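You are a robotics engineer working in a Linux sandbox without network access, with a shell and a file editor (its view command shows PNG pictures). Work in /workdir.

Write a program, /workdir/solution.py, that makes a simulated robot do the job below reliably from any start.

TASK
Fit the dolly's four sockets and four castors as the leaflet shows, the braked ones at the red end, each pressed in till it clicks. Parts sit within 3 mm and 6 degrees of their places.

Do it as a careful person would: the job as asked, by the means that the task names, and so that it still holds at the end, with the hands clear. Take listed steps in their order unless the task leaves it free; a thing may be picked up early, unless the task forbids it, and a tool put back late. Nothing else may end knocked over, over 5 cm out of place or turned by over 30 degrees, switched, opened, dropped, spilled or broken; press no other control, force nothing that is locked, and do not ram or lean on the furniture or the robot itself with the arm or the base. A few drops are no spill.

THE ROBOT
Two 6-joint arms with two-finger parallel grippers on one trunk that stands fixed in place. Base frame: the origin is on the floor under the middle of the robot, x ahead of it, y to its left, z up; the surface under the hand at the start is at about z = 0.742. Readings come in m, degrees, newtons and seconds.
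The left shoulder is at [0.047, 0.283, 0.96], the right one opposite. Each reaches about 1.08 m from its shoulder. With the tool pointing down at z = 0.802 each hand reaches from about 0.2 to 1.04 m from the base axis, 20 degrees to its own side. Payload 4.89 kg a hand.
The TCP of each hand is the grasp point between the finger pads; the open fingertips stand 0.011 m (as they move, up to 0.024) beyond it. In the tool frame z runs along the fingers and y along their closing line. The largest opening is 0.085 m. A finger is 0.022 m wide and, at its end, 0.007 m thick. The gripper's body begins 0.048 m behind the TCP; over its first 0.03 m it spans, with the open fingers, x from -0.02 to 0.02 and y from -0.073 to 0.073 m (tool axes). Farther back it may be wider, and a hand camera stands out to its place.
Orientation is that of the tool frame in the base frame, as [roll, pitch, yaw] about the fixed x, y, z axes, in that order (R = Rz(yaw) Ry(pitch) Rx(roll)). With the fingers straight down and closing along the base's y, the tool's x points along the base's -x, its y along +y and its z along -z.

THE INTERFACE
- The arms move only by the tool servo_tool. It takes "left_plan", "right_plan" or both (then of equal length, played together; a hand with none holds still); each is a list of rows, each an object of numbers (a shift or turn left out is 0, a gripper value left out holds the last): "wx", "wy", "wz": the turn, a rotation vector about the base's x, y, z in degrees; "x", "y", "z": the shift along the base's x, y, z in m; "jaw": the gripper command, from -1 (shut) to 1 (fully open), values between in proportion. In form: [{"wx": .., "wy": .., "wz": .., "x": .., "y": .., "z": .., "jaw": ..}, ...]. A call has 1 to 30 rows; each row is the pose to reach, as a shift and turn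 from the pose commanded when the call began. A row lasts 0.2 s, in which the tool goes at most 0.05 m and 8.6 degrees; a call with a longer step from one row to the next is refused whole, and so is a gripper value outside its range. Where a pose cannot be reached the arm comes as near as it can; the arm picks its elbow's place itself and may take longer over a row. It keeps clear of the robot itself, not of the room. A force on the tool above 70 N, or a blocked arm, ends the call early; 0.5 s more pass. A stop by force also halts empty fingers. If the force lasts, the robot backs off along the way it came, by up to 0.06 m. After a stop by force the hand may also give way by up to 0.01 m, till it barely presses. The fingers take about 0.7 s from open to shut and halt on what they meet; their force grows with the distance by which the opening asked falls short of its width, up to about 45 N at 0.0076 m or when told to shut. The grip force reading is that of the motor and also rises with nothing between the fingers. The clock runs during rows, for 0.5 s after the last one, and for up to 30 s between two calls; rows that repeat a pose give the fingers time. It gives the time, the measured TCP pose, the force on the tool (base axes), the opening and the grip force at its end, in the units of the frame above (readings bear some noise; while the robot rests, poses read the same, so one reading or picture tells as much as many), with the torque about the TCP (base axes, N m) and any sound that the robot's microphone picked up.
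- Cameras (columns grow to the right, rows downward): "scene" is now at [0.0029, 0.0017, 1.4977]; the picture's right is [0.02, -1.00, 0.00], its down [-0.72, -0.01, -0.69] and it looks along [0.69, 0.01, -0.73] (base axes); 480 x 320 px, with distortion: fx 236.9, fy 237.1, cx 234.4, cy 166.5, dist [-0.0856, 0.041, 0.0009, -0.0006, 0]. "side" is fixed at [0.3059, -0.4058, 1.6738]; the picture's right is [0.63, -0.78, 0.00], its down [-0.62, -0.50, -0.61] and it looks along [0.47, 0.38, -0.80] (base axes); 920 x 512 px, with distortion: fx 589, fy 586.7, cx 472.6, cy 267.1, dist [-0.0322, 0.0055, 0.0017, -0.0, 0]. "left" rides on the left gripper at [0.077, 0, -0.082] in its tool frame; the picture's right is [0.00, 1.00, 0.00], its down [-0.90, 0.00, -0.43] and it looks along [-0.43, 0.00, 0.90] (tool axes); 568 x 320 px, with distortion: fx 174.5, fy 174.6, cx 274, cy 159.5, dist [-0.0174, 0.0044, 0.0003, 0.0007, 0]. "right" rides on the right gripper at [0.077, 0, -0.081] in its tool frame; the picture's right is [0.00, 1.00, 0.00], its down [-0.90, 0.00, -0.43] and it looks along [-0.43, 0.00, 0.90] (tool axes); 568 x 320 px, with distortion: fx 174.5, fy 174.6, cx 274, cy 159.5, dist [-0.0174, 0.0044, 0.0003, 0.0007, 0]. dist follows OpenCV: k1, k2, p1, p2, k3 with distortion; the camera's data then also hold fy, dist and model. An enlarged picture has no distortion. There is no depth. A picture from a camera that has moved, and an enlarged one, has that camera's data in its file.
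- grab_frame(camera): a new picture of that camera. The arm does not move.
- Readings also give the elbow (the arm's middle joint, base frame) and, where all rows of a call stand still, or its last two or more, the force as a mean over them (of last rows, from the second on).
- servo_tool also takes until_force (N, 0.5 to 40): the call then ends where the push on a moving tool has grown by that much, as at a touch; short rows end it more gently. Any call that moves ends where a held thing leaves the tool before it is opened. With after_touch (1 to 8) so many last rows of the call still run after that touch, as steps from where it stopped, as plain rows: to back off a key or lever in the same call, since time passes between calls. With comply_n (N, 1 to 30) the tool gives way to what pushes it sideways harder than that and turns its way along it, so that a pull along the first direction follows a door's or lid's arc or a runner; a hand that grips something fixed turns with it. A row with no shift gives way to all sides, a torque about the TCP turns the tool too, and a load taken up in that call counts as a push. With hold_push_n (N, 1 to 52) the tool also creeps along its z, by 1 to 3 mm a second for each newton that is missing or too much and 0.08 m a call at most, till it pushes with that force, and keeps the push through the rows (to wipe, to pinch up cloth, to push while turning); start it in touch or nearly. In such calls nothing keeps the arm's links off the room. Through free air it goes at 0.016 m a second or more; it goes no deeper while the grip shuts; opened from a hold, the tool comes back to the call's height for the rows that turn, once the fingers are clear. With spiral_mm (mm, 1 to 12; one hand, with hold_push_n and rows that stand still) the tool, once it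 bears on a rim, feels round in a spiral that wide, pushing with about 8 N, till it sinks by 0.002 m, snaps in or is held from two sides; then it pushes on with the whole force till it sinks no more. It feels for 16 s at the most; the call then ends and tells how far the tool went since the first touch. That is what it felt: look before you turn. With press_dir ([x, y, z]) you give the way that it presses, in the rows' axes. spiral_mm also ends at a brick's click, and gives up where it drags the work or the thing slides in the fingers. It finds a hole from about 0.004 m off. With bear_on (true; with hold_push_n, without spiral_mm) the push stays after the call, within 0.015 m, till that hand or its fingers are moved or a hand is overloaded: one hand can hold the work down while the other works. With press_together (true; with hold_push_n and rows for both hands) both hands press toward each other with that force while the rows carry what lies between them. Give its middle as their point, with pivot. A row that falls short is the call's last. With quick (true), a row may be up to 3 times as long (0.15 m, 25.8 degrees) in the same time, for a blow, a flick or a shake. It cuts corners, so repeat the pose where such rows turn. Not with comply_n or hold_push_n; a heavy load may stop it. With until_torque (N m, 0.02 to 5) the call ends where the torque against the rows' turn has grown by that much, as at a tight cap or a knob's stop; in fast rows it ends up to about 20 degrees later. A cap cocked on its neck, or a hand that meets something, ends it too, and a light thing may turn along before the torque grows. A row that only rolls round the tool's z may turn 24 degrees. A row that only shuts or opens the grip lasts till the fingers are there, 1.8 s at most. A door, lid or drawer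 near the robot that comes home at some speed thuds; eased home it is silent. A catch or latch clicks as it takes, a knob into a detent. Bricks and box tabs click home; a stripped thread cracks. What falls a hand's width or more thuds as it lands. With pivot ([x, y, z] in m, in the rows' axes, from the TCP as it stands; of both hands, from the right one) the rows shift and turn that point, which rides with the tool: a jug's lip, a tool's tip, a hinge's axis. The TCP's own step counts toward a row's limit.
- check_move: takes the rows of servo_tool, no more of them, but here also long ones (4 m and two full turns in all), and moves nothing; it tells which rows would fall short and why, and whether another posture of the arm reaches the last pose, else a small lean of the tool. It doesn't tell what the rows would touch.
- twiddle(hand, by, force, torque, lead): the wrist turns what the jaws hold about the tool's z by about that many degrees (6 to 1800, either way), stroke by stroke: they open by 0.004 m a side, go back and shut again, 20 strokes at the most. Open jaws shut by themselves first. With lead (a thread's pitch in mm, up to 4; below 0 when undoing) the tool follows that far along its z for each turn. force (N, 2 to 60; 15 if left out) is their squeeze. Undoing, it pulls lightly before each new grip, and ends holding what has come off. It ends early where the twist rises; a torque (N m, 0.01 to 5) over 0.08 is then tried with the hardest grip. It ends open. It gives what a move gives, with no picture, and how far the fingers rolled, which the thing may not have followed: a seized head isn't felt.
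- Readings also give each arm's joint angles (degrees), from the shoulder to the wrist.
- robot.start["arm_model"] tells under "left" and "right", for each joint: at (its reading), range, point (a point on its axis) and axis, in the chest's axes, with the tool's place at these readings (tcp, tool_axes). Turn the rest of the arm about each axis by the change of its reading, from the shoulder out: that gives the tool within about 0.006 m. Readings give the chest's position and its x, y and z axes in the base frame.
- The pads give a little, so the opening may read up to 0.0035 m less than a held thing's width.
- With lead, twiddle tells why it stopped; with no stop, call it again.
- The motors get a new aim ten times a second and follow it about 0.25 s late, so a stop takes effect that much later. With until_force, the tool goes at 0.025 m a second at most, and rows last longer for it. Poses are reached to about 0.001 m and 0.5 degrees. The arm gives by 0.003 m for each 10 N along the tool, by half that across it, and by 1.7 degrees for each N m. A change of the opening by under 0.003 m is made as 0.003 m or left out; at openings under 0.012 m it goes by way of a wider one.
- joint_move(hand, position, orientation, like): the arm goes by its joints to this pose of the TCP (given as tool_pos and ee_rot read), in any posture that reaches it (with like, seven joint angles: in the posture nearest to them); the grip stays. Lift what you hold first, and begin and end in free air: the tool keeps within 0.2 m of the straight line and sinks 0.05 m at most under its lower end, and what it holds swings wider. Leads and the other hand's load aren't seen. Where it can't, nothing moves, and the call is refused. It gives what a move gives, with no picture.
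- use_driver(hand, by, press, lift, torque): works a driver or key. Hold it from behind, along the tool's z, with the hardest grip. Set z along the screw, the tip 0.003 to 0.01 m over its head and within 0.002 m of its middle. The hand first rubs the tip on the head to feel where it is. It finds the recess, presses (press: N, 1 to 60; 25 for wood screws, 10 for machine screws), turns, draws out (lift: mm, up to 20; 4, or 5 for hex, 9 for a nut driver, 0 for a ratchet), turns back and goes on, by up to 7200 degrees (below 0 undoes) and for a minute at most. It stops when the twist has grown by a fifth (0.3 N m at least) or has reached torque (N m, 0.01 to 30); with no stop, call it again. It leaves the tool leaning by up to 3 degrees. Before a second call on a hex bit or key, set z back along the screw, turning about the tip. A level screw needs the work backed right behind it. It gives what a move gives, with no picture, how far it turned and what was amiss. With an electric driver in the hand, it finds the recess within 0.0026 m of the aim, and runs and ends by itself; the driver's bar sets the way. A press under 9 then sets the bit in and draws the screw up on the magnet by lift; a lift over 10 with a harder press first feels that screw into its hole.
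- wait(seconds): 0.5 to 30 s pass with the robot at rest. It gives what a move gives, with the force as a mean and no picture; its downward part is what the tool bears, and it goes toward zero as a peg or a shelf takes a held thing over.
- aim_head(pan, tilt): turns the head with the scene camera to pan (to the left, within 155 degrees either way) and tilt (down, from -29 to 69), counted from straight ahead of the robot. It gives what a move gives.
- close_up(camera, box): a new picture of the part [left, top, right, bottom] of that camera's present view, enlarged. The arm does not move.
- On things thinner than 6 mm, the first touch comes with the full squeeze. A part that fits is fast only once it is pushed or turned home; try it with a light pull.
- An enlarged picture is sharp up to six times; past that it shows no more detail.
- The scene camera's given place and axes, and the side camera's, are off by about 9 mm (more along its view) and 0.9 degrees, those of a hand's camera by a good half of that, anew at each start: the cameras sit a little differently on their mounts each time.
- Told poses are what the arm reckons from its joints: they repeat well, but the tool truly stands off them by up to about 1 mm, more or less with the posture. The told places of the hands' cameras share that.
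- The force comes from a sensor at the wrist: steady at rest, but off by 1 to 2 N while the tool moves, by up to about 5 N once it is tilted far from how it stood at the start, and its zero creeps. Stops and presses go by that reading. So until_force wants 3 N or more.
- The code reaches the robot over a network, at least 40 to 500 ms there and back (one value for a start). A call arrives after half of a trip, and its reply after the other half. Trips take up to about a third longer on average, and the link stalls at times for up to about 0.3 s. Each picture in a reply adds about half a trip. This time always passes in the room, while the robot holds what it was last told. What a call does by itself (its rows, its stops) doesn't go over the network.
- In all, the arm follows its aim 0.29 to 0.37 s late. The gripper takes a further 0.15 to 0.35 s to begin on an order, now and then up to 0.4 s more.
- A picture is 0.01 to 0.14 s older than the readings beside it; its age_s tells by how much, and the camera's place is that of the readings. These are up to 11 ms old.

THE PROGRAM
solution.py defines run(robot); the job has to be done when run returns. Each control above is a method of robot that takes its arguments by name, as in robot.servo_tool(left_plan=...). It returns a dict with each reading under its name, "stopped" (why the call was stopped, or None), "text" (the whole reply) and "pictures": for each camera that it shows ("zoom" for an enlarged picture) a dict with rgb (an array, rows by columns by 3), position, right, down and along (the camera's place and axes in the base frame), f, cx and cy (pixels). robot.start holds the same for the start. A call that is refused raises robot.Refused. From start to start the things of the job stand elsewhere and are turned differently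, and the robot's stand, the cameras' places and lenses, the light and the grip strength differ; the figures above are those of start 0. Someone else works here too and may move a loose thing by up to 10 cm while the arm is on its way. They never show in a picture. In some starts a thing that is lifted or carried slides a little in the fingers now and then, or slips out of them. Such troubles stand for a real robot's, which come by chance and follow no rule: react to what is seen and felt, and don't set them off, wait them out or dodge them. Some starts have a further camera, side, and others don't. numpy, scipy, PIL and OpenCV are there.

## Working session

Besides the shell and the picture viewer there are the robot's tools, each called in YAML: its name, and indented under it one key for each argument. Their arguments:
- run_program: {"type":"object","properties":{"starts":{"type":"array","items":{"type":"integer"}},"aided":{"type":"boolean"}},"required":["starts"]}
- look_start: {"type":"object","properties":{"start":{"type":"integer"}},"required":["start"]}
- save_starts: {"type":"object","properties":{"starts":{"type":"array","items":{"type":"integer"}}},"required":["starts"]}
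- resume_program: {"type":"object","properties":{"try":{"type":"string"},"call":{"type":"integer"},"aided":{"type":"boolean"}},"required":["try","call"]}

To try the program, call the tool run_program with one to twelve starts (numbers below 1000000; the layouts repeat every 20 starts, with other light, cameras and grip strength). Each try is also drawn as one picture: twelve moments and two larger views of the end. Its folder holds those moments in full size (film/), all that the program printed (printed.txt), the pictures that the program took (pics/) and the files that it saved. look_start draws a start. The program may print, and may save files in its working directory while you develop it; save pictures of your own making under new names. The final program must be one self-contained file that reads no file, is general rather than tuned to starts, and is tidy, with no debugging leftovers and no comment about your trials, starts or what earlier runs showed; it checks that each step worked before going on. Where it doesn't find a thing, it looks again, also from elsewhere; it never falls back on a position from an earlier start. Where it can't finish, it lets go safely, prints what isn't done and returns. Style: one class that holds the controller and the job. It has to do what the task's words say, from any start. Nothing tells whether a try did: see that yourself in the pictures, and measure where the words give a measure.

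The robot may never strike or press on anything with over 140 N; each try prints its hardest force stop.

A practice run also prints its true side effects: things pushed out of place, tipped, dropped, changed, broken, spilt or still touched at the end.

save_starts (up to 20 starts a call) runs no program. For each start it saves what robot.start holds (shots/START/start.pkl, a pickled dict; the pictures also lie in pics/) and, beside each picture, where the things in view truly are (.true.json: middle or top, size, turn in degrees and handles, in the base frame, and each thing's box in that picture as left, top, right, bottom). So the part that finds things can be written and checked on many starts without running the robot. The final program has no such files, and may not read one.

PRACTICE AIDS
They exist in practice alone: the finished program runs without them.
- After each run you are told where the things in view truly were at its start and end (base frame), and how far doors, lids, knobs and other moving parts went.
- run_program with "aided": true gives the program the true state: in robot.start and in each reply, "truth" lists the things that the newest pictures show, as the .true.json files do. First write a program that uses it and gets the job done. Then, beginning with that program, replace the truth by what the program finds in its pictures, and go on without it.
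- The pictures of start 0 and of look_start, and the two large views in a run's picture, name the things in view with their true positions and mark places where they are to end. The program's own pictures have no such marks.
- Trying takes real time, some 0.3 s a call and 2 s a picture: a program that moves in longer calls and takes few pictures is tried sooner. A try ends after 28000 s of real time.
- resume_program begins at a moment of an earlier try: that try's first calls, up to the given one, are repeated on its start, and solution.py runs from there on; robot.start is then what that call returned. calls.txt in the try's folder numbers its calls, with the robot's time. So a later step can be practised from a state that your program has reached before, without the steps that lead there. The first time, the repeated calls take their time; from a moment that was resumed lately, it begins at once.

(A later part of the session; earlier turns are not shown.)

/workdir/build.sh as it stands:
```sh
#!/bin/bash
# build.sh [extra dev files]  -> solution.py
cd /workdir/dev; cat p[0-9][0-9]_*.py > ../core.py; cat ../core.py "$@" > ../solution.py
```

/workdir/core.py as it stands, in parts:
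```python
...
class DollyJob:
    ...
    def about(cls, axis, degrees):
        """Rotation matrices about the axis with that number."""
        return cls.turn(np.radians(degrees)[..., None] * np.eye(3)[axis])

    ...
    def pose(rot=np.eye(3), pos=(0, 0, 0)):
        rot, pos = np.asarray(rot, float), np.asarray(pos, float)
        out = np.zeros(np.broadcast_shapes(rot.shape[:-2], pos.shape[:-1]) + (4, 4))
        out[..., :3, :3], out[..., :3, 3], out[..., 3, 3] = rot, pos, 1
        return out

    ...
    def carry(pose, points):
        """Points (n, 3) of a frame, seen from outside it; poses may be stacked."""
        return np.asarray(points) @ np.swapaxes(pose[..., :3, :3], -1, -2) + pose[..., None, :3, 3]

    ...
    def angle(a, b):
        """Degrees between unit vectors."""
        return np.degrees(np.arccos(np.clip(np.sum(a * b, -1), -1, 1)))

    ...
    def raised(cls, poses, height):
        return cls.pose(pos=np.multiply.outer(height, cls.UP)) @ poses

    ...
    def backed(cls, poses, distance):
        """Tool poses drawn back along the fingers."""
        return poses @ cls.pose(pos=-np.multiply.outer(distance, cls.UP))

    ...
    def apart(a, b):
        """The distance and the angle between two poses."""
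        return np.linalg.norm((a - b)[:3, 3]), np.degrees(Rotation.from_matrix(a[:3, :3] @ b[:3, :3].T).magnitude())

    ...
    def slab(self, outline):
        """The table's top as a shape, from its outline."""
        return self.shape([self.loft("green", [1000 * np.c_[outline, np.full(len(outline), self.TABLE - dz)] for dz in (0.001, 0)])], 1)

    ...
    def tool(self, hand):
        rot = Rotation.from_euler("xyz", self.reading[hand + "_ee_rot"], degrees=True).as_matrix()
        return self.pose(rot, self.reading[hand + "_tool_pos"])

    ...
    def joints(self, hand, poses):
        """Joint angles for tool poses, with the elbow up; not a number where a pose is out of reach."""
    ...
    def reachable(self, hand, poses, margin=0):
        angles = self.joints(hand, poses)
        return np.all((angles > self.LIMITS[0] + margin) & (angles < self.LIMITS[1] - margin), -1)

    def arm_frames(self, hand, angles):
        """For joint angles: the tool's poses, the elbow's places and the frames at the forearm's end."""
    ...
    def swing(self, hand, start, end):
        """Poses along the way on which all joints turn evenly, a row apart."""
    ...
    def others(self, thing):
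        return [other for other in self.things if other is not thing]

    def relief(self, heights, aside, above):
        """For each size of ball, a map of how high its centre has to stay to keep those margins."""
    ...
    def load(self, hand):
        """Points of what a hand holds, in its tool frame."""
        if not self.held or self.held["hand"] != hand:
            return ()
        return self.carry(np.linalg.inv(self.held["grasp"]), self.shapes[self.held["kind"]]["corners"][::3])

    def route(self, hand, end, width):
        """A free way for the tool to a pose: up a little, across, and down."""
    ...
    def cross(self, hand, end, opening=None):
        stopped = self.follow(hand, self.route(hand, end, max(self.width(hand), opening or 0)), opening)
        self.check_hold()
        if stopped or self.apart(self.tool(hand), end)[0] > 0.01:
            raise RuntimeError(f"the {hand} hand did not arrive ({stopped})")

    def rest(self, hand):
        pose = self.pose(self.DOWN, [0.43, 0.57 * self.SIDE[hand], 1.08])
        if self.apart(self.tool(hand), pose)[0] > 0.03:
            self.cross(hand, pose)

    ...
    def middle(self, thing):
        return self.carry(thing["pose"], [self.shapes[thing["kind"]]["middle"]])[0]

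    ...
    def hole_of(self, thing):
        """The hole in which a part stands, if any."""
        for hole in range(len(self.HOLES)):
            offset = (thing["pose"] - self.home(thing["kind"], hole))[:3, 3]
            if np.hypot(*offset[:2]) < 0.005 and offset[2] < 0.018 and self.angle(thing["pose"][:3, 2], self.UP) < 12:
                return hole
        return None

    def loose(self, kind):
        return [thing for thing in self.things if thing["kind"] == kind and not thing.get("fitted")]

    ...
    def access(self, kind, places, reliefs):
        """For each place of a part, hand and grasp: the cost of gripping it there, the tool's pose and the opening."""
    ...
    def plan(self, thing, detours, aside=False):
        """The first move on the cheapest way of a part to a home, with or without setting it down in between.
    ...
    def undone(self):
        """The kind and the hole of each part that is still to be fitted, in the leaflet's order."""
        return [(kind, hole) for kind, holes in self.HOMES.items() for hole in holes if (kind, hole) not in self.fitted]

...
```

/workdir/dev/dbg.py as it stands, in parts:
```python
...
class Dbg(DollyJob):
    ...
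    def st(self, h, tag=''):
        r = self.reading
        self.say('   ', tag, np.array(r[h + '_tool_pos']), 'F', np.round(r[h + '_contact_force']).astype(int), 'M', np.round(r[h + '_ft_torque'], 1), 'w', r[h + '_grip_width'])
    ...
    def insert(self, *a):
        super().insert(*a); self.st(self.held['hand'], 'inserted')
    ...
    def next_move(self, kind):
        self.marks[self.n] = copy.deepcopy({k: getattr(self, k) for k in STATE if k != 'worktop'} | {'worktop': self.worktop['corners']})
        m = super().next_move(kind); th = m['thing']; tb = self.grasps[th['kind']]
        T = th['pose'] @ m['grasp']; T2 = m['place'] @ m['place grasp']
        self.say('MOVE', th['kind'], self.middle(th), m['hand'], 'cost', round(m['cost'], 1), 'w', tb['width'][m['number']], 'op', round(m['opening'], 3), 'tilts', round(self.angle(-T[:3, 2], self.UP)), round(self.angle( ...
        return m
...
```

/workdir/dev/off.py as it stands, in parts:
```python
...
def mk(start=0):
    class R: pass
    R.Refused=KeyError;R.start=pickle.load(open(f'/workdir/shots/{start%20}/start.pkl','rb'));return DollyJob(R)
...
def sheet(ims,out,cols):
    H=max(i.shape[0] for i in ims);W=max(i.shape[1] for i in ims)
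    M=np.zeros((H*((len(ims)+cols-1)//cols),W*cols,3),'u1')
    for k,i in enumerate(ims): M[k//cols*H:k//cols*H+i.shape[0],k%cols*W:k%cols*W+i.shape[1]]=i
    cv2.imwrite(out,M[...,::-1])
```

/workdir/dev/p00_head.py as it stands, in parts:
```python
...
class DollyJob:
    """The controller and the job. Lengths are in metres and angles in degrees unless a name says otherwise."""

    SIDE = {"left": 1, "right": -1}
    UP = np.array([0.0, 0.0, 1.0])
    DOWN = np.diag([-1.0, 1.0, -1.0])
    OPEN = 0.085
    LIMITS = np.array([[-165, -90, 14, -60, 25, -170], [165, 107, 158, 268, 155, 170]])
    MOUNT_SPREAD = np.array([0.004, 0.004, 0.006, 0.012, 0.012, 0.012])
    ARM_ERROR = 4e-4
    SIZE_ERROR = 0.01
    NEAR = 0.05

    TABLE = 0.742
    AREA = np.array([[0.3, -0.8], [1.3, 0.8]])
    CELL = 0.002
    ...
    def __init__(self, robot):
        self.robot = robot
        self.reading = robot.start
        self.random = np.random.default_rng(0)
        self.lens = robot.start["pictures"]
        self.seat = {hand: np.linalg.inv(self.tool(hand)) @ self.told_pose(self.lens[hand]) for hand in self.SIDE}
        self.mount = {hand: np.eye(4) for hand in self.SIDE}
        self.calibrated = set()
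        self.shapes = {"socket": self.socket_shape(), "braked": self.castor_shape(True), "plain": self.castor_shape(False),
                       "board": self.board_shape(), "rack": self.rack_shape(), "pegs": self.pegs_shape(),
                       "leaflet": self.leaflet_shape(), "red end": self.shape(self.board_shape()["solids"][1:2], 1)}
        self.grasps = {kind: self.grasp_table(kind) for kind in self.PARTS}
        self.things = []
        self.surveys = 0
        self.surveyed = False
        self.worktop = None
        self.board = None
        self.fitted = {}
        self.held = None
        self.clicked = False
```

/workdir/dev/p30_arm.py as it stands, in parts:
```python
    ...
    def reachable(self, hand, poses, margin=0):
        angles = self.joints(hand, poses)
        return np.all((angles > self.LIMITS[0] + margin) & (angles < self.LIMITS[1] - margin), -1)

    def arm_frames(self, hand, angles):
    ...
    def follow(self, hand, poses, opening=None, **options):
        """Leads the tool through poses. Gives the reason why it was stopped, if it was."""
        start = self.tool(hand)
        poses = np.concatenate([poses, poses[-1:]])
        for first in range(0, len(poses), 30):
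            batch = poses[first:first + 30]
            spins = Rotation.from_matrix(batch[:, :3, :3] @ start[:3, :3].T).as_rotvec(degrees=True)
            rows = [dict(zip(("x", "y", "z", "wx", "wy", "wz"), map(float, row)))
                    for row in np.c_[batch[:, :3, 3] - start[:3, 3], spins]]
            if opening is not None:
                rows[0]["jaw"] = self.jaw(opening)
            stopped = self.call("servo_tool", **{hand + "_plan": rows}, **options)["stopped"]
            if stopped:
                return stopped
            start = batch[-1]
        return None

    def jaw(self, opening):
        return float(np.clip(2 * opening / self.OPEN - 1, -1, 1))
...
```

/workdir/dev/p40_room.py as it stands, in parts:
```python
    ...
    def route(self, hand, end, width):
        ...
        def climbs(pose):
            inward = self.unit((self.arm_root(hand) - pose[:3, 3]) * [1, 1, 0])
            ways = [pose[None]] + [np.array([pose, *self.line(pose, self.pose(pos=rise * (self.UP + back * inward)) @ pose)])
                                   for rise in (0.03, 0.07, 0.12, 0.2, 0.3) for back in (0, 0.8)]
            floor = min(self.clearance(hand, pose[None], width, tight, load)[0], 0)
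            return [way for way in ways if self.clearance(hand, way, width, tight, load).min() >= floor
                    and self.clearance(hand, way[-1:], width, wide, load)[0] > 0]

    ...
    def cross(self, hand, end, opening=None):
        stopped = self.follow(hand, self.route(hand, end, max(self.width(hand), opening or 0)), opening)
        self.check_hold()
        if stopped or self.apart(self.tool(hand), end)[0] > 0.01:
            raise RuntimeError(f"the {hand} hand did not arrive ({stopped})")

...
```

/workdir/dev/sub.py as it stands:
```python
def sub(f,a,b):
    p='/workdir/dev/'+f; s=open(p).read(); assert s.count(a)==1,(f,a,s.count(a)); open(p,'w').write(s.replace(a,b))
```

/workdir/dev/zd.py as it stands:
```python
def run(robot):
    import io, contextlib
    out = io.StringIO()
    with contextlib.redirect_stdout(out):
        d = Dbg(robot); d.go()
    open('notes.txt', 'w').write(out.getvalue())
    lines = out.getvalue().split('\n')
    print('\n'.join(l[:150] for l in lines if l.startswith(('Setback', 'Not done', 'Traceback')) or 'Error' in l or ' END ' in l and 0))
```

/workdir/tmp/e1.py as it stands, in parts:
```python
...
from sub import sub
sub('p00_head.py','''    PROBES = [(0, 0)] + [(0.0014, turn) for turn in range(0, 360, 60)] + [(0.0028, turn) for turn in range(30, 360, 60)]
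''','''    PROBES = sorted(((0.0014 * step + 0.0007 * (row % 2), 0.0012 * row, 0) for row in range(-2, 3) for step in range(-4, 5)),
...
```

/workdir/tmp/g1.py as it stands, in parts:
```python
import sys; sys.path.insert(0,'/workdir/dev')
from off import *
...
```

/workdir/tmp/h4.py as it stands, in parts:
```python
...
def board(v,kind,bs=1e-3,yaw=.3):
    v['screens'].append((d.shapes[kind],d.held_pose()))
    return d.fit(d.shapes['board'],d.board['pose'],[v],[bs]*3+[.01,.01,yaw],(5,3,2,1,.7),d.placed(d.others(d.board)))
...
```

```bash
cd /workdir; grep -n "check_move" dev/*.py | head -5; cat > dev/exp9.py <<'E'
def run(robot):
    import pickle
    d = DollyJob(robot); d.surveyed = True
    for h in d.SIDE: d.rest(h)
    rng = np.random.default_rng(int(1e4 * robot.start['left_tool_pos'][0])); out = []
    for hand, side in d.SIDE.items():
        home = d.pose(d.DOWN, [0.6, 0.1 * side, 0.95]); d.cross(hand, home)
        n = 0
        while n < 330:
            rot = d.about(2, rng.uniform(0, 360)) @ d.about(1, 63 * np.sqrt(rng.uniform())) @ d.about(2, rng.uniform(0, 360)) @ d.DOWN
            T = d.pose(rot, [rng.uniform(0.33, 0.7), rng.uniform(-0.62, 0.62), rng.uniform(0.76, 1.05)])
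            if not d.reachable(hand, T): continue
            if (T[:3, 3] - 0.242 * T[:3, 2])[0] > 0.42 and rng.uniform() > 0.15: continue
            S = d.tool(hand); way = d.swing(hand, S, T); way = way[np.linspace(0, len(way) - 1, min(len(way), 12)).astype(int)]
            spins = Rotation.from_matrix(way[:, :3, :3] @ S[:3, :3].T).as_rotvec(degrees=True)
            rows = [dict(zip(("x", "y", "z", "wx", "wy", "wz"), map(float, r))) for r in np.c_[way[:, :3, 3] - S[:3, 3], spins]]
            try: t = robot.check_move(**{hand + '_plan': rows})['text']
            except robot.Refused as e: t = 'REFUSED ' + str(e)
            out.append((hand, way, t)); n += 1
        d.rest(hand)
    pickle.dump(out, open('reach.pkl', 'wb'))
E
./build.sh exp9.py
```

```text
(no output)
```

run_program:
  starts: [402,403]
  aided: true

```text
start 402: the program ran to its end; ended at 64 s after 666 calls; force stops 0; side effects: none; picture: runs/021_start402/film.png
truly, at the start (base frame, m): dolly board middle [0.585, -0.016, 0.763], turned -75.0 degrees; castor socket middle [0.672, 0.389, 0.758], turned 129.0 degrees; castor socket middle [0.767, 0.372, 0.758], turned -57.0 degrees; castor socket middle [0.592, 0.24, 0.773], turned -95.0 degrees; castor socket middle [0.798, 0.31, 0.758], turned 35.0 degrees; braked castor middle [0.531, -0.283, 0.757], turned 158.0 degrees; braked castor middle [0.608, -0.506, 0.756], turned -158.0 degrees; plain castor middle [0.732, -0.283, 0.789], turned -90.0 degrees; plain castor middle [0.502, -0.393, 0.757], turned -8.0 degrees; castor holder middle [0.68, -0.315, 0.754], turned -90.0 degrees; socket holder middle [0.629, 0.271, 0.756], turned -95.0 degrees
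truly, at the end (base frame, m): dolly board middle [0.585, -0.016, 0.763], turned -75.0 degrees; castor socket middle [0.672, 0.389, 0.758], turned 129.0 degrees; castor socket middle [0.767, 0.372, 0.758], turned -57.0 degrees; castor socket middle [0.592, 0.24, 0.773], turned -95.0 degrees; castor socket middle [0.798, 0.31, 0.758], turned 35.0 degrees; braked castor middle [0.531, -0.283, 0.757], turned 158.0 degrees; braked castor middle [0.608, -0.506, 0.756], turned -158.0 degrees; plain castor middle [0.732, -0.283, 0.789], turned -90.0 degrees; plain castor middle [0.502, -0.393, 0.757], turned -8.0 degrees

start 403: the program ran to its end; ended at 208 s after 666 calls; force stops 0; side effects: none; picture: runs/021_start403/film.png
truly, at the start (base frame, m): dolly board middle [0.674, 0.043, 0.763], turned 14.0 degrees; castor socket middle [0.564, 0.435, 0.758], turned 42.0 degrees; castor socket middle [0.787, 0.368, 0.773], turned 52.0 degrees; castor socket middle [0.686, 0.307, 0.773], turned -140.0 degrees; castor socket middle [0.767, 0.296, 0.773], turned -83.0 degrees; braked castor middle [0.693, -0.158, 0.757], turned -154.0 degrees; braked castor middle [0.77, -0.398, 0.756], turned 101.0 degrees; plain castor middle [0.892, -0.241, 0.757], turned 155.0 degrees; plain castor middle [0.655, -0.259, 0.757], turned -22.0 degrees; socket holder middle [0.729, 0.326, 0.756], turned -83.0 degrees; castor holder middle [0.774, -0.275, 0.754], turned -91.0 degrees; dolly leaflet middle [1.001, 0.08, 0.875], turned -87.0 degrees
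truly, at the end (base frame, m): dolly board middle [0.674, 0.043, 0.763], turned 14.0 degrees; castor socket middle [0.564, 0.435, 0.758], turned 42.0 degrees; castor socket middle [0.787, 0.368, 0.773], turned 52.0 degrees; castor socket middle [0.686, 0.307, 0.773], turned -140.0 degrees; castor socket middle [0.767, 0.296, 0.773], turned -83.0 degrees; braked castor middle [0.693, -0.158, 0.757], turned -154.0 degrees; braked castor middle [0.77, -0.398, 0.756], turned 101.0 degrees; plain castor middle [0.892, -0.241, 0.757], turned 155.0 degrees; plain castor middle [0.655, -0.259, 0.757], turned -22.0 degrees
```

```bash
cd /workdir; cat > tmp/g2.py <<'E'
import sys,re,collections; sys.path.insert(0,'/workdir/dev')
from off import *
d=mk(2)
R=pickle.load(open('runs/021_start402/reach.pkl','rb'))+pickle.load(open('runs/021_start403/reach.pkl','rb'))
c=collections.Counter(re.sub(r'[-\d.]+','#',t)[:150] for _,_,t in R)
for k,n in c.most_common(14): print(n,k)
print([t for _,_,t in R if 'body' in t][0])
E
python3 tmp/g2.py
```

```text
1125 every row is in reach
29 right hand would fall short: row # (row #: joint # at its end (# is at the shoulder); short by # m and # degrees; another posture of the arm reaches t
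27 left hand would fall short: row # (row #: joint # at its end (# is at the shoulder); short by # m and # degrees; another posture of the arm reaches th
26 right hand would fall short: row #, # (row #: joint # at its end (# is at the shoulder); short by # m and # degrees; another posture of the arm reache
18 left hand would fall short: row # (row #: the arm would meet the other arm; short by # m and # degrees; no clear posture reaches the last pose from he
17 right hand would fall short: row # (row #: the arm would meet the other arm; short by # m and # degrees; no clear posture reaches the last pose from h
13 left hand would fall short: row #, # (row #: joint # at its end (# is at the shoulder); short by # m and # degrees; another posture of the arm reaches
10 left hand would fall short: row # (row #: the arm would meet the robot's body; short by # m and # degrees; no clear posture reaches the last pose from
9 right hand would fall short: row # (row #: the arm would meet the robot's body; short by # m and # degrees; no clear posture reaches the last pose fro
7 left hand would fall short: row #, # (row #: the arm would meet the other arm; short by # m and # degrees; no clear posture reaches the last pose from
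7 right hand would fall short: row #, # (row #: the arm would meet the other arm; short by # m and # degrees; no clear posture reaches the last pose fro
5 left hand would fall short: row #, #, # (row #: joint # at its end (# is at the shoulder); short by # m and # degrees; another posture of the arm reac
4 right hand would fall short: row #, #, # (row #: joint # at its end (# is at the shoulder); short by # m and # degrees; another posture of the arm rea
3 left hand would fall short: row # (row #: joint # at its end (# is at the shoulder); short by # m and # degrees; no clear posture reaches the last pos
left hand would fall short: row 10, 11, 12 (row 10: the arm would meet the robot's body; short by 0.002 m and 42.0 degrees; another posture of the arm reaches the last pose)
```

```bash
cd /workdir; cat > tmp/g2.py <<'E'
import sys,re,collections; sys.path.insert(0,'/workdir/dev')
from off import *
d=mk(2)
R=pickle.load(open('runs/021_start402/reach.pkl','rb'))+pickle.load(open('runs/021_start403/reach.pkl','rb'))
rows=collections.defaultdict(list)
for h,way,t in R:
    m=re.search(r'\(row (\d+): (.*?); short by ([\d.]+) m and ([\d.]+)',t)
    T=way[int(m.group(1))-1] if m else way[-1]
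    a=d.joints(h,T[None]); _,el,w=d.arm_frames(h,a); ac=-0.134*d.SIDE[h]
    P=np.concatenate([d.carry(w,[(0,0,0),(0,ac,0),(0.1,ac,0)])[0],d.carry(T,[(0,0,-.135),(0.08,0,-.092)])])*[1,d.SIDE[h],1]
    why=m.group(2)[:28] if m else 'ok'
    rows[why].append((a[0],P,(float(m.group(3)),float(m.group(4))) if m else 0,h))
for why,v in rows.items():
    print(why,len(v))
    if why=='ok': continue
    for a,P,s,h in v[:(9 if 'joint' in why else 60)]:
        print('  ',h[0],a.round().astype(int),s,'minx %.3f'%P[:,0].min(),P[P[:,0].argmin()].round(2),'sh %.3f'%np.hypot(*(P[:,:2]-[0.08,-0.29]).T).min())
ok=rows['ok']; print(sorted(round(P[:,0].min(),3) for a,P,s,h in ok)[:25]); print(sorted(round(np.hypot(*(P[:,:2]-[0.08,-0.29]).T).min(),3) for a,P,s,h in ok)[:25])
E
python3 tmp/g2.py | sed 's/np.float64//g' | cut -c1-260
```

```text
the arm would meet the other 54
   l [ 66  61  53  82  33 118] (0.028, 5.0) minx 0.236 [ 0.24 -0.3   1.01] sh 0.157
   l [ 66  53  58 102  39  71] (0.014, 2.0) minx 0.226 [ 0.23 -0.28  1.07] sh 0.147
   l [ 65  59  87 178  47 -66] (0.038, 8.0) minx 0.185 [ 0.18 -0.17  0.86] sh 0.148
   l [ 66  52  67 144  73  85] (0.031, 2.0) minx 0.218 [ 0.22 -0.25  1.03] sh 0.143
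   l [ 64  58  58 155  78  95] (0.018, 2.0) minx 0.250 [ 0.25 -0.28  1.01] sh 0.171
   l [ 64  45  88 177  78  72] (0.037, 4.0) minx 0.192 [ 0.19 -0.17  1.  ] sh 0.154
   l [  64   56   59   75   42 -118] (0.009, 73.0) minx 0.247 [ 0.25 -0.28  1.03] sh 0.168
   l [ 73  41  70 140  45 -35] (0.072, 10.0) minx 0.117 [ 0.12 -0.24  1.14] sh 0.065
   l [ 66  66  58 136  40   3] (0.037, 4.0) minx 0.231 [ 0.23 -0.29  0.92] sh 0.151
   l [ 64  58  64 105  39  73] (0.015, 2.0) minx 0.241 [ 0.24 -0.26  0.97] sh 0.164
   l [ 64  38  88 124  43  31] (0.006, 1.0) minx 0.194 [ 0.19 -0.16  1.07] sh 0.163
   l [ 64  73  32 110  45 -74] (0.009, 2.0) minx 0.277 [ 0.28 -0.35  0.98] sh 0.205
   r [ 66  51  83 188  71  95] (0.032, 5.0) minx 0.186 [ 0.19 -0.19  0.96] sh 0.137
   r [  65   68   59  176   59 -117] (0.038, 10.0) minx 0.234 [ 0.23 -0.28  0.88] sh 0.155
   r [ 64  44  94 134  40 135] (0.02, 5.0) minx 0.188 [ 0.19 -0.14  0.97] sh 0.165
   r [ 64  55  88 187  53  76] (0.026, 4.0) minx 0.192 [ 0.19 -0.16  0.89] sh 0.156
   r [ 67  39  71 102  58  85] (0.023, 2.0) minx 0.183 [ 0.18 -0.22  1.16] sh 0.125
   r [ 69  60  53 119  59 -10] (0.07, 9.0) minx 0.197 [ 0.2  -0.31  1.03] sh 0.118
   r [70 66 29 76 36 84] (0.013, 2.0) minx 0.201 [ 0.2  -0.36  1.1 ] sh 0.139
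   r [ 69  52  55 130  36 166] (0.032, 8.0) minx 0.184 [ 0.18 -0.29  1.1 ] sh 0.104
   r [ 71  82  15  63  51 135] (0.07, 10.0) minx 0.193 [ 0.19 -0.39  0.98] sh 0.151
   r [ 66  46  81 115  49  21] (0.036, 5.0) minx 0.190 [ 0.19 -0.2   1.02] sh 0.141
   r [ 68  39  84 163  59 106] (0.02, 3.0) minx 0.163 [ 0.16 -0.18  1.08] sh 0.117
   r [ 63  56  60 133  48 103] (0.004, 1.0) minx 0.255 [ 0.25 -0.27  1.03] sh 0.176
   r [ 63  59  79 146  36 164] (0.013, 4.0) minx 0.225 [ 0.23 -0.2   0.89] sh 0.172
   r [ 66  61  67 156  44  -9] (0.04, 5.0) minx 0.216 [ 0.22 -0.26  0.93] sh 0.140
   r [ 65  63  43 162  72 -11] (0.024, 2.0) minx 0.252 [ 0.25 -0.32  1.05] sh 0.175
   l [ 64  59  59 110  42 -48] (0.017, 4.0) minx 0.245 [ 0.25 -0.28  0.99] sh 0.166
   l [ 65  36  91 118  33  47] (0.024, 4.0) minx 0.172 [ 0.17 -0.15  1.06] sh 0.143
   l [ 69  63  43 103  39 -91] (0.058, 15.0) minx 0.207 [ 0.21 -0.33  1.04] sh 0.134
   l [ 67  76  42 159  46 -31] (0.046, 5.0) minx 0.228 [ 0.23 -0.33  0.88] sh 0.154
   l [ 65  46  79 115  34  74] (0.032, 5.0) minx 0.201 [ 0.2  -0.21  1.03] sh 0.147
   l [ 67  53  76 129  33  -7] (0.055, 9.0) minx 0.187 [ 0.19 -0.22  0.97] sh 0.126
   l [ 67  40  93 121  36 -28] (0.044, 13.0) minx 0.154 [ 0.15 -0.15  1.02] sh 0.125
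   l [ 70  56  63 137  45  44] (0.078, 6.0) minx 0.176 [ 0.18 -0.28  1.01] sh 0.097
   l [ 67  62  60 133  59  13] (0.055, 5.0) minx 0.215 [ 0.22 -0.28  0.96] sh 0.135
   l [ 66  70  31 136  63 -77] (0.028, 5.0) minx 0.253 [ 0.25 -0.35  1.03] sh 0.184
   l [ 67  59  67 131  48 107] (0.045, 6.0) minx 0.206 [ 0.21 -0.26  0.95] sh 0.130
   l [ 65  49  68 115  60   6] (0.013, 2.0) minx 0.217 [ 0.22 -0.25  1.06] sh 0.144
   l [ 65  64  47 116  51 110] (0.023, 3.0) minx 0.255 [ 0.26 -0.31  1.01] sh 0.177
   l [ 67  58  55 109  36  16] (0.04, 5.0) minx 0.222 [ 0.22 -0.3   1.03] sh 0.142
   r [ 68  65  38 120  67 -37] (0.054, 7.0) minx 0.218 [ 0.22 -0.34  1.06] sh 0.148
   r [  70   71   43  159   49 -110] (0.101, 20.0) minx 0.193 [ 0.19 -0.34  0.94] sh 0.124
   r [69 67 29 93 46 40] (0.024, 2.0) minx 0.209 [ 0.21 -0.36  1.09] sh 0.146
   r [ 62  57  77 169  35 158] (0.006, 2.0) minx 0.244 [ 0.24 -0.21  0.92] sh 0.183
   r [  59   61   51   63   54 -117] (0.008, 68.0) minx 0.318 [ 0.32 -0.28  1.02] sh 0.238
   r [ 67  70  34 112  72 -91] (0.046, 10.0) minx 0.240 [ 0.24 -0.35  1.01] sh 0.172
   r [ 69  28  91 141  40  65] (0.028, 4.0) minx 0.128 [ 0.13 -0.13  1.15] sh 0.107
   r [ 64  45  84 146  65  32] (0.01, 1.0) minx 0.202 [ 0.2  -0.18  1.01] sh 0.163
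   r [ 68  43  97 182  56 162] (0.023, 6.0) minx 0.140 [ 0.14 -0.13  0.97] sh 0.125
   r [ 65  54  72 160  42 -45] (0.032, 5.0) minx 0.214 [ 0.21 -0.24  0.98] sh 0.143
   r [  62   51   94  200   88 -128] (0.058, 299.0) minx 0.203 [ 0.2  -0.13  0.91] sh 0.184
   r [ 68  35  90 149  41  38] (0.022, 3.0) minx 0.151 [ 0.15 -0.15  1.08] sh 0.118
   r [67 59 61 72 48 60] (0.032, 6.0) minx 0.216 [ 0.22 -0.28  0.98] sh 0.136
joint 6 at its end (1 is at  97
   l [  59   54   60   85   70 -128] (0.008, 54.0) minx 0.310 [ 0.31 -0.25  1.05] sh 0.234
   l [-25  25 124 108 131 149] (0.003, 31.0) minx 0.406 [0.41 0.58 1.01] sh 0.817
   l [-59 -23 126  73 107 133] (0.006, 54.0) minx 0.171 [0.17 0.6  1.26] sh 0.849
   l [  46   46   92  180   96 -143] (0.006, 38.0) minx 0.358 [ 0.36 -0.08  0.97] sh 0.346
   l [  35   17  114   95   66 -142] (0.004, 42.0) minx 0.323 [0.32 0.07 1.11] sh 0.433
   l [  59   47   68  114   55 -131] (0.007, 46.0) minx 0.291 [ 0.29 -0.22  1.08] sh 0.223
   l [  34   29  113  107   70 -145] (0.004, 41.0) minx 0.356 [0.36 0.06 1.02] sh 0.446
   l [  53   35  119  208   77 -148] (0.006, 35.0) minx 0.204 [0.2  0.01 0.95] sh 0.297
   l [-46  -1 137 134 115 137] (0.006, 42.0) minx 0.245 [0.25 0.61 1.11] sh 0.848
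joint 3 at its end (1 is at  14
   l [  49   68   35  128   97 -132] (0.047, 250.0) minx 0.463 [ 0.46 -0.26  1.03] sh 0.385
   l [  49   74   26  150  121 -135] (0.051, 262.0) minx 0.479 [ 0.48 -0.27  1.01] sh 0.399
   l [  68   73   29  107   66 -126] (0.067, 281.0) minx 0.227 [ 0.23 -0.36  1.  ] sh 0.165
   l [  50   70   44  144   60 -140] (0.045, 270.0) minx 0.444 [ 0.44 -0.25  0.95] sh 0.367
   r [  51   76   42  172   76 -145] (0.05, 274.0) minx 0.433 [ 0.43 -0.26  0.89] sh 0.355
   r [  52   61   52  148  122 -138] (0.04, 201.0) minx 0.406 [ 0.41 -0.24  1.01] sh 0.330
   r [  64   51   54  141   92 -126] (0.056, 230.0) minx 0.252 [ 0.25 -0.28  1.13] sh 0.172
   l [  56   83   25  158  116 -128] (0.061, 264.0) minx 0.399 [ 0.4  -0.31  0.89] sh 0.320
   l [  45   60   42  129  111 -132] (0.039, 230.0) minx 0.498 [ 0.5  -0.21  1.09] sh 0.427
the arm would meet the robot 30
   l [-50 -58 139  87 127 132] (0.002, 42.0) minx 0.077 [0.08 0.44 1.25] sh 0.651
   l [ 54  33 103 144  33  67] (0.006, 2.0) minx 0.251 [ 0.25 -0.06  1.04] sh 0.272
   l [  27    3  136  154   30 -136] (0.021, 12.0) minx 0.248 [0.25 0.17 1.09] sh 0.489
   l [-63  22 156 146 135 119] (0.007, 135.0) minx 0.139 [0.14 0.57 0.96] sh 0.820
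   l [ -68  -54  143   78  125 -114] (0.003, 1.0) minx 0.079 [0.08 0.47 1.22] sh 0.717
   l [61 42 68 90 30 57] (0.015, 3.0) minx 0.256 [ 0.26 -0.22  1.15] sh 0.191
   r [-58  52 156 234 138  29] (0.011, 2.0) minx 0.140 [0.14 0.55 0.88] sh 0.784
   r [-75   5 156 140 136 113] (0.008, 111.0) minx 0.104 [0.1  0.58 1.01] sh 0.851
   r [ 57  24  99 128  33  54] (0.008, 2.0) minx 0.220 [ 0.22 -0.08  1.13] sh 0.233
   r [-70 -18 139  77 123 119] (0.004, 96.0) minx 0.130 [0.13 0.61 1.16] sh 0.876
   r [-98 -25 150  81 132 -53] (0.005, 3.0) minx 0.041 [0.04 0.56 1.12] sh 0.822
   l [-78 -35 135  52 127  95] (0.001, 132.0) minx 0.089 [0.09 0.56 1.24] sh 0.835
   l [ 62  60  91 200  53  64] (0.011, 2.0) minx 0.200 [ 0.2  -0.13  0.83] sh 0.180
   l [ 28  36 138 155  31  71] (0.017, 4.0) minx 0.253 [0.25 0.16 0.91] sh 0.483
   l [-71 -64 157 129 118 -47] (0.032, 6.0) minx 0.063 [0.06 0.43 1.13] sh 0.685
   l [-42 -59 151 122 126  -5] (0.016, 5.0) minx 0.081 [0.08 0.44 1.17] sh 0.636
   l [  11   58  152  260   48 -125] (0.009, 2.0) minx 0.194 [0.19 0.26 0.84] sh 0.558
   l [ 53  50  71 100  32  72] (0.006, 1.0) minx 0.350 [ 0.35 -0.19  1.04] sh 0.289
   l [-23  63 149 264  67 154] (0.057, 305.0) minx 0.218 [0.22 0.49 0.82] sh 0.683
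   l [-40 -57 150 123 127 -63] (0.01, 4.0) minx 0.088 [0.09 0.44 1.17] sh 0.639
   l [ 40  55 137 239  56 132] (0.04, 14.0) minx 0.177 [0.18 0.15 0.82] sh 0.422
   l [ -36  -63  151  107  115 -139] (0.006, 3.0) minx 0.070 [0.07 0.43 1.17] sh 0.613
   r [-73 -60 155 108 140  32] (0.023, 9.0) minx 0.067 [0.07 0.44 1.14] sh 0.701
   r [  11   30  149  157   30 -135] (0.026, 11.0) minx 0.253 [0.25 0.25 0.94] sh 0.563
   r [  7  56 156 260  67 149] (0.019, 6.0) minx 0.189 [0.19 0.27 0.86] sh 0.569
   r [  57   30  130  144   31 -104] (0.005, 4.0) minx 0.137 [0.14 0.06 0.96] sh 0.288
   r [ 22  56 152 264  84 138] (0.035, 10.0) minx 0.166 [0.17 0.23 0.85] sh 0.489
   r [-59   8 148 126 118 126] (0.01, 137.0) minx 0.170 [0.17 0.61 1.02] sh 0.853
   r [-29  24 149 148 138 151] (0.005, 95.0) minx 0.250 [0.25 0.53 0.96] sh 0.737
   r [ 46  48  99 150  29 -98] (0.006, 5.0) minx 0.329 [ 0.33 -0.06  0.92] sh 0.342
ok 1125
[(0.028), (0.077), (0.084), (0.09), (0.092), (0.095), (0.095), (0.095), (0.101), (0.103), (0.107), (0.107), (0.107), (0.107), (0.11), (0.111), (0.113), (0.113), (0.113), (0.118), (0.12), (0.123), (0.124), (0.126), (0.128)]
[(0.132), (0.135), (0.135), (0.139), (0.142), (0.151), (0.155), (0.157), (0.159), (0.159), (0.161), (0.161), (0.162), (0.163), (0.163), (0.164), (0.167), (0.171), (0.173), (0.175), (0.176), (0.177), (0.177), (0.179), (0.182)]
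```

```bash
cd /workdir; cat > tmp/g3.py <<'E'
import sys,re,collections; sys.path.insert(0,'/workdir/dev')
from off import *
d=mk(2)
R=pickle.load(open('runs/021_start402/reach.pkl','rb'))+pickle.load(open('runs/021_start403/reach.pkl','rb'))
A=[]
for h,way,t in R:
    m=re.search(r'\(row (\d+): (.*?); short by ([\d.]+) m and ([\d.]+)',t)
    if m and (float(m.group(4))>25 or 'joint' in m.group(2)): continue
    T=way[int(m.group(1))-1] if m else way[-1]
    A.append([bool(m),*d.joints(h,T),*(T[:3,3]-0.242*T[:3,2]),T[0,3],T[2,3]])
A=np.array(A); bad=A[:,0]>0; J=A[:,1:7]
lo=np.array([-90,-45,14,-60,36,-170]); hi=np.array([56,107,158,268,144,170])
inl=np.all((J>lo)&(J<hi),1)
print(bad.sum(),(bad&inl).sum(),(~bad&~inl).sum(),(~bad).sum())
print(A[bad&inl].round(2))
for x in (0.2,0.22,0.24,0.26,0.28): print(x,(bad&inl&(A[:,7]>x)).sum(),(~bad&inl&(A[:,7]<=x)).sum())
print(A[~bad&inl&(A[:,7]<0.24)&(A[:,9]<0.95)].round(2))
E
python3 tmp/g3.py
```

```text
73 5 197 1125
[[   1.    -57.55   51.71  156.27  234.2   137.62   29.18    0.3    -0.55    0.92    0.49    0.78]
 [   1.     11.45   58.44  152.03  260.03   47.74 -124.62    0.26    0.24    0.92    0.42    0.8 ]
 [   1.     39.8    55.49  137.26  239.36   55.53  132.11    0.23    0.1     0.89    0.43    0.75]
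 [   1.      7.2    56.35  155.55  260.23   66.64  148.68    0.25   -0.26    0.94    0.43    0.79]
 [   1.     22.05   55.88  151.9   264.07   84.12  137.94    0.22   -0.21    0.93    0.41    0.8 ]]
0.2 5 5
0.22 4 11
0.24 3 24
0.26 1 44
0.28 1 64
[[  0.    51.17  31.99 128.31 142.04  40.1  -53.04   0.24   0.02   0.92   0.35   0.77]
 [  0.    53.13  45.97 144.84 215.63  37.79 127.72   0.15  -0.08   0.91   0.34   0.78]]
```

```bash
cd /workdir; cat >> tmp/g3.py <<'E'
L=pickle.load(open('runs/020_start303/log.pkl','rb')); T=[v for v in L if v['n']==329][0]['tool'].copy(); T[:3,3]=[0.3653,-0.091,0.821]
print(d.joints('right',T),T[:3,3]-0.242*T[:3,2])
print(A[~bad&inl&(A[:,4]>205)].round(2))
# poses really used in runs
import glob
U=[]
for f in glob.glob('runs/020*/log.pkl'):
    for v in pickle.load(open(f,'rb')): U.append((*d.joints(v['camera'],v['tool']),v['tag'][0] in('confirm','hover')))
U=np.array(U); print(len(U)); print(np.percentile(U[:,:6],[0,1,5,50,95,99,100],axis=0).round()); print(np.percentile(U[U[:,6]>0,:6],[0,1,5,50,95,99,100],axis=0).round())
E
python3 tmp/g3.py | tail -45
```

```text
 [   0.     35.47    6.38  143.7   205.65   61.06  102.09    0.23    0.14    1.13    0.44    1.01]
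 [   0.     34.06   27.26  150.27  227.7    60.35  110.14    0.21    0.15    1.02    0.41    0.89]
 [   0.     41.6    57.28  108.22  214.05  133.96  -89.8     0.36   -0.03    0.89    0.35    0.77]
 [   0.      9.07   23.12  137.26  205.06   85.62   21.31    0.4     0.23    1.05    0.57    0.88]
 [   0.     34.33   42.91  150.42  252.16   87.13  166.75    0.19    0.17    0.98    0.37    0.85]
 [   0.     33.25   49.78  102.98  207.3    97.17   69.64    0.46   -0.      0.97    0.6     0.83]
 [   0.     18.32   54.32  148.64  254.99   74.72    7.17    0.26    0.21    0.93    0.45    0.78]
 [   0.      7.59   43.65  142.89  244.2    77.99   35.83    0.34    0.25    0.96    0.55    0.84]
 [   0.     40.59   51.51  129.03  233.17   56.85  -64.04    0.27    0.06    0.91    0.48    0.79]
 [   0.     -9.29   30.86  154.55  219.38  116.93  -53.02    0.34    0.33    0.99    0.48    0.81]
 [   0.     29.37   38.42  134.46  219.93   48.39   76.38    0.33    0.12    0.98    0.52    0.85]
 [   0.     -1.78   31.02  152.35  217.5   116.12  161.26    0.34    0.29    0.99    0.47    0.81]
 [   0.     53.7    36.81  122.22  213.64   69.02 -112.1     0.22   -0.02    1.02    0.4     0.88]
 [   0.      9.37   25.09  141.09  205.51   36.12  160.6     0.38   -0.23    1.03    0.51    0.92]
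 [   0.     29.21   34.49  128.98  208.49  116.04 -137.38    0.36   -0.1     1.01    0.45    0.85]
 [   0.     37.36   36.56  132.9   227.15   92.35   -9.95    0.28   -0.08    1.      0.44    0.87]
 [   0.     50.03   61.55   92.87  210.4   103.45  -78.84    0.34    0.13    0.89    0.42    0.76]
 [   0.    -22.39   18.64  157.63  212.86   65.46  101.49    0.33   -0.39    1.03    0.42    0.85]
 [   0.    -28.21   32.37  150.73  229.97   95.11   88.53    0.37   -0.43    1.      0.53    0.84]
 [   0.     10.91   50.27  151.02  245.45  108.73 -160.21    0.29   -0.24    0.94    0.43    0.77]
 [   0.     31.68   50.59  131.33  215.66   41.22   38.98    0.33   -0.1     0.89    0.5     0.76]
 [   0.    -20.78   25.55  155.72  216.07   44.93 -142.93    0.35   -0.39    1.01    0.38    0.87]
 [   0.     23.38   33.03  144.15  210.11   92.8    22.64    0.31   -0.16    0.98    0.43    0.78]
 [   0.    -10.11   56.83  109.21  215.01   46.84 -112.      0.59   -0.38    0.89    0.69    0.77]
 [   0.     28.62   38.54  137.33  212.31   60.15   63.6     0.32   -0.12    0.96    0.49    0.79]
 [   0.     53.13   45.97  144.84  215.63   37.79  127.72    0.15   -0.08    0.91    0.34    0.78]
 [   0.      6.97   28.11  147.29  210.47   88.17   98.11    0.35   -0.25    1.      0.49    0.8 ]
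 [   0.      1.69   37.27  135.37  210.44   44.87  152.68    0.44   -0.27    0.97    0.55    0.84]
 [   0.     26.77   44.71  139.32  243.47   73.1  -143.33    0.29   -0.16    0.96    0.5     0.84]
 [   0.     15.05   22.47  157.04  226.43   47.09   67.39    0.25   -0.23    1.03    0.42    0.91]]
949
[[ -45.  -12.   17.   47.   39. -166.]
 [ -34.   -5.   24.   54.   45. -162.]
 [ -22.    8.   35.   76.   50. -138.]
 [  10.   33.   82.  113.   90.   23.]
 [  37.   63.  128.  184.  131.  145.]
 [  52.   68.  144.  200.  137.  163.]
 [  61.   76.  153.  244.  142.  166.]]
[[ -45.    4.   21.   47.   39. -157.]
 [ -27.    9.   23.   53.   45. -154.]
 [ -13.   16.   32.   79.   58. -133.]
 [  14.   43.   76.  119.   90.   -0.]
 [  44.   66.  121.  181.  133.  144.]
 [  54.   69.  133.  208.  140.  155.]
 [  61.   76.  144.  244.  142.  158.]]
```

```bash
cd /workdir; python3 tmp/g3.py | grep -A1 -B0 "^\[ *[-0-9. ]*\] \[" | head -2; cat > tmp/e2.py <<'E'
import sys; sys.path.insert(0,'/workdir/dev')
from sub import sub
sub('p00_head.py','[[-165, -90, 14, -60, 25, -170], [165, 107, 158, 268, 155, 170]]','[[-90, -45, 14, -60, 34, -170], [57, 107, 158, 227, 146, 170]]')
sub('p00_head.py','''        self.clicked = False
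''','''        self.clicked = False
        self.blocked = False
''')
sub('p30_arm.py','''        angles = self.joints(hand, poses)
        return np.all((angles > self.LIMITS[0] + margin) & (angles < self.LIMITS[1] - margin), -1)
''','''        """Whether the arm gets to tool poses, clear of the trunk and of the other arm's shoulder."""
        angles = self.joints(hand, poses)
        ahead = poses[..., 0, 3] - 0.242 * poses[..., 0, 2] > 0.24 + margin / 300
        return ahead & np.all((angles > self.LIMITS[0] + margin) & (angles < self.LIMITS[1] - margin), -1)
''')
sub('p30_arm.py','''        for first in range(0, len(poses), 30):
            batch = poses[first:first + 30]
''','''        for batch in np.array_split(poses, np.ceil(len(poses) / 23)):
''')
sub('p30_arm.py','''                return stopped
            start''','''                return stopped
            if self.apart(self.tool(hand), batch[-1])[0] > 0.01:
                self.blocked = not self.blocked
                raise RuntimeError(f"the {hand} hand fell short of its aim")
            start''')
sub('p40_room.py','for back in (0, 0.8)]','for back in ((0.8, 0) if self.blocked else (0, 0.8))]')
sub('p40_room.py','''        if stopped or self.apart(self.tool(hand), end)[0] > 0.01:
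            raise RuntimeError(f"the {hand} hand did not arrive ({stopped})")''','''        if stopped:
            raise RuntimeError(f"the {hand} hand did not arrive ({stopped})")''')
E
python3 tmp/e2.py; ./build.sh dbg.py zd.py; cat tmp/p1.py
```

```text
[ 48.0438  47.5004 144.4263 243.8381  54.3395  79.7499] [ 0.1569 -0.1118  0.9423]
[[   0.    -24.86   56.25  138.66  251.49  122.87  -71.23    0.4     0.43    0.9     0.6     0.79]
import sys; sys.path.insert(0,'/workdir/dev')
from off import *
for s in map(int,sys.argv[1:]):
    t0=time.time();d=mk(s);print('init',round(time.time()-t0,1),{k:g['poses'].shape for k,g in d.grasps.items()})
    d.things=pickle.load(open(f'tmp/things{s}.pkl','rb'));d.board=d.things[0];d.surveyed=True
    bx,by=d.board['pose'][:2,3]
    d.worktop=d.slab(cv2.boxPoints(((bx+.05,by),(.84,1.3),0)))
    for kind in d.PARTS:
        for it in range(12):
            if not d.undone(kind):break
            t0=time.time();m=d.next_move(kind);th=m['thing'];tb=d.grasps[th['kind']]
            T=th['pose']@m['grasp'];T2=m['place']@m['place grasp']
            print(s,th['kind'],d.middle(th),'tilt',round(d.angle(th['pose'][:3,2],d.UP)),m['hand'],'cost',round(m['cost'],1),'w',tb['width'][m['number']],'op',round(m['opening'],3),round(m['release'],3),'tool tilt',round(d.angle(-T[:3,2],d.UP)),round(d.angle(-T2[:3,2],d.UP)),'hole',m['hole'],m['last'],tb['firm'][m['number']],round(time.time()-t0,1))
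            th['pose']=m['place']
            if m['last']: th['fitted']=True;th['pose']=d.home(th['kind'],m['hole']);d.fitted[th['kind'],m['hole']]=th
```

```bash
cd /workdir; cat > tmp/p2.py <<'E'
import sys,copy; sys.path.insert(0,'/workdir/dev')
from off import *
def load(run):
    d=mk(int(run.split('start')[1])); M=pickle.load(open(f'/workdir/runs/{run}/marks.pkl','rb')); st=M[min(M)]
    for k,v in st.items(): setattr(d,k,v)
    d.worktop=d.slab(st['worktop'][:len(st['worktop'])//2,:2]); return d
def sim(d):
    out=[];at={h:d.pose(d.DOWN,[0.43,0.57*s,1.08]) for h,s in d.SIDE.items()};rest=dict(at);d.tool=lambda h:at[h]
    for it in range(24):
        if not d.undone(): break
        try:
            m=d.next_move(d.undone()[0][0]);th=m['thing'];tb=d.grasps[th['kind']];h=m['hand']
            T=th['pose']@m['grasp'];T2=m['place']@m['place grasp']
            out.append('%s%s%.0f%s'%(th['kind'][0],h[0].upper(),m['cost'],'' if m['last'] else '~' if m['hole'] is not None else '_'))
            at[h]=rest[h]; d.route(h,d.backed(T,.07),m['opening'])
            if not (m['hole'] is not None and m['hole']==d.hole_of(th)):
                at[h]=d.raised(T,.045); keep=d.things; d.things=d.others(th); d.held={'hand':h,'kind':th['kind'],'grasp':m['place grasp']}
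                try: d.route(h,d.raised(T2,.05),tb['width'][m['number']])
                finally: d.held=None; d.things=keep
            th['pose']=m['place'] if m['hole'] is not None else d.raised(m['place'],-d.GAP)
            at[h]=d.backed(T2,.06); d.route(h,rest[h],m['release'])
        except RuntimeError as e: out.append('!'+str(e)); break
        if m['last']: th['fitted']=True;th['pose']=d.home(th['kind'],m['hole']);d.fitted[th['kind'],m['hole']]=th
    return ' '.join(out)
if __name__=='__main__':
  for run in sys.argv[1:]:
    t=time.time(); d=load(run); print(run,d.board['pose'][:2,3].round(2),sim(d),round(time.time()-t),flush=True)
E
cd runs; ls -d 019* 020* | OMP_NUM_THREADS=1 OPENBLAS_NUM_THREADS=1 xargs -P2 -n3 python3 ../tmp/p2.py
```

```text
019_start0 [0.78 0.03] sL0 sL0 sL0 sL0 bR1 bR13_ bR8~ bL-1 pR1 pR8~ pR-1 16
019_start116 [ 0.8  -0.06] sL0 sL0 sL2 sL11_ sL2 bR1 bR16_ bL7~ bL-1 pR6~ pL-1 pL8~ pR-1 23
019_start104 [ 0.84 -0.01] sL0 sL0 sL0 sL2 bR11~ bL1 bL18_ bR10~ bR1 pR8~ pL-1 pR19_ pR7~ pL-1 28
019_start119 [0.75 0.09] sL0 sL0 sL0 sL0 bR9~ bL-1 bL14_ bR7~ bL-1 pR8~ pR-1 pR14_ pL8~ pL-1 27
019_start110 [ 0.66 -0.04] sL0 sL0 sL0 sL11_ sL2 bR1 bR9~ bL-1 pR1 pL8~ pL-1 15
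019_start201 [0.71 0.09] sL0 sL0 sL0 sL0 bL1 bR13_ bR7~ bL-1 pR1 pL8~ pL-1 15
020_start302 [ 0.58 -0.02] sL0 sL0 sL0 sL0 bR8~ bL-1 bR8~ bL-1 pR1 pR8~ pL-1 19
020_start306 [0.77 0.11] sL0 sL0 sL0 sL0 bL1 bR8~ bL-1 pR8~ pR-1 pR13~ pL4~ pL-1 20
020_start307 [0.76 0.04] sL0 sL0 sL0 sL3 bR1 bR13_ bR7~ bL-1 pR1 pR9~ pL-0 16
020_start303 [0.67 0.04] sL0 sL0 sL0 sL0 bL8~ bL-1 bR15_ bL7~ bL-1 pL22_ pL7~ pL-1 pR29_ pL7~ pL-1 35
020_start305 [0.76 0.12] sL0 sL0 sL0 sL0 bR1 bR9~ bL-1 pR1 pL1 10
020_start308 [ 0.71 -0.02] sL0 sL0 sL0 sR0 bR8~ bL-1 bR13_ bL8~ bL-1 pR8~ pL-1 pR18_ pR8~ pR-1 29
020_start309 [0.64 0.04] sL0 sL0 sL0 sL4 bL1 bR8~ bL-1 pR8~ pL-1 !no plain part can be gripped 19
020_start313 [0.69 0.  ] sL0 sL0 sL0 sL0 bL1 bR18_ bL8~ bL-1 pR8~ pL-1 pR8~ pR-1 20
020_start311 [0.77 0.  ] sL0 sL0 sL0 sL7 bR1 bL16_ bL8~ bL-1 pR1 pR8~ pR-1 16
020_start314 [ 0.78 -0.1 ] sL0 sL0 sL0 sL2 bR1 bR8~ bL-1 pR8~ pR-1 pR9~ pR-1 17
020_start312 [0.6  0.03] sL0 sL0 sL0 sL11_ sL2 bR8~ bL-1 bL9~ bL-1 pR1 pR8~ pL-1 20
020_start315 [0.61 0.14] sL0 sL0 sL0 sL0 bR1 bR8~ bL-1 pR9~ pL-1 pL11~ pL-1 19
```

```bash
cd /workdir; cat > tmp/p3.py <<'E'
from p2 import *
ims=[]
for run,kind,at in (('020_start309','plain',(0.532,-0.35)),('020_start303','plain',(0.655,-0.26)),('020_start303','plain',(0.89,-0.24)),('019_start104','plain',None)):
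    d=load(run); P=d.loose(kind); th=min(P,key=lambda t:np.linalg.norm(d.middle(t)[:2]-at)) if at else max(P,key=lambda t:d.plan(t,True)['cost'])
    H=d.heights(); c=((d.middle(th)[:2]-d.AREA[0])/d.CELL).astype(int); sub=H[c[0]-45:c[0]+45,c[1]-45:c[1]+45][::-1,::-1]
    ims.append(cv2.resize(cv2.applyColorMap(np.uint8(((sub-d.TABLE)/0.05).clip(0,1)*255),cv2.COLORMAP_VIRIDIS)[...,::-1],None,fx=4,fy=4,interpolation=0))
    heights=d.heights(th); reliefs=[d.relief(heights,m,0.001+m/5) for m,_,_ in d.FITS]
    costs,tools,op=d.access(kind,th['pose'][None],reliefs); tb=d.grasps[kind]
    for i,h in enumerate(d.SIDE):
        ok=np.flatnonzero(np.isfinite(costs[0,i])); print(run,h,[(int(1000*tb['width'][n]),round(costs[0,i,n]+tb['cost'][n],1),round(d.angle(-tools[0,i,n,:3,2],d.UP))) for n in ok[np.argsort((costs[0,i]+tb['cost'])[ok])][:12]])
sheet(ims,'/workdir/tmp/a.png',4)
E
cd tmp; rm -f a.png; python3 p3.py | sed 's/np.float64//g'
```

```text
020_start309 left []
020_start309 right []
020_start303 left [(10, (8.6), 44), (10, (8.6), 44), (10, (8.7), 45), (10, (8.7), 45), (10, (10.0), 2), (10, (10.0), 2), (10, (10.1), 13), (10, (10.1), 13), (10, (11.4), 50), (10, (11.4), 50)]
020_start303 right [(10, (8.6), 44), (10, (8.6), 44), (10, (8.7), 45), (10, (8.7), 45), (10, (10.0), 2), (10, (10.0), 2), (10, (10.1), 13), (10, (10.1), 13), (10, (12.0), 50), (10, (12.0), 50)]
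020_start303 left []
020_start303 right [(10, (12.5), 57), (10, (12.5), 57)]
019_start104 left [(10, (8.7), 45), (10, (8.7), 45), (10, (9.6), 33), (10, (9.6), 33), (10, (10.8), 37), (10, (10.8), 37)]
019_start104 right [(10, (6.6), 13), (10, (7.2), 13), (10, (8.7), 45), (10, (8.7), 45), (10, (9.6), 33), (10, (10.1), 13), (10, (10.3), 22), (10, (10.7), 35), (10, (10.7), 13), (10, (10.8), 37), (10, (10.9), 22), (10, (11.3), 35)]
```

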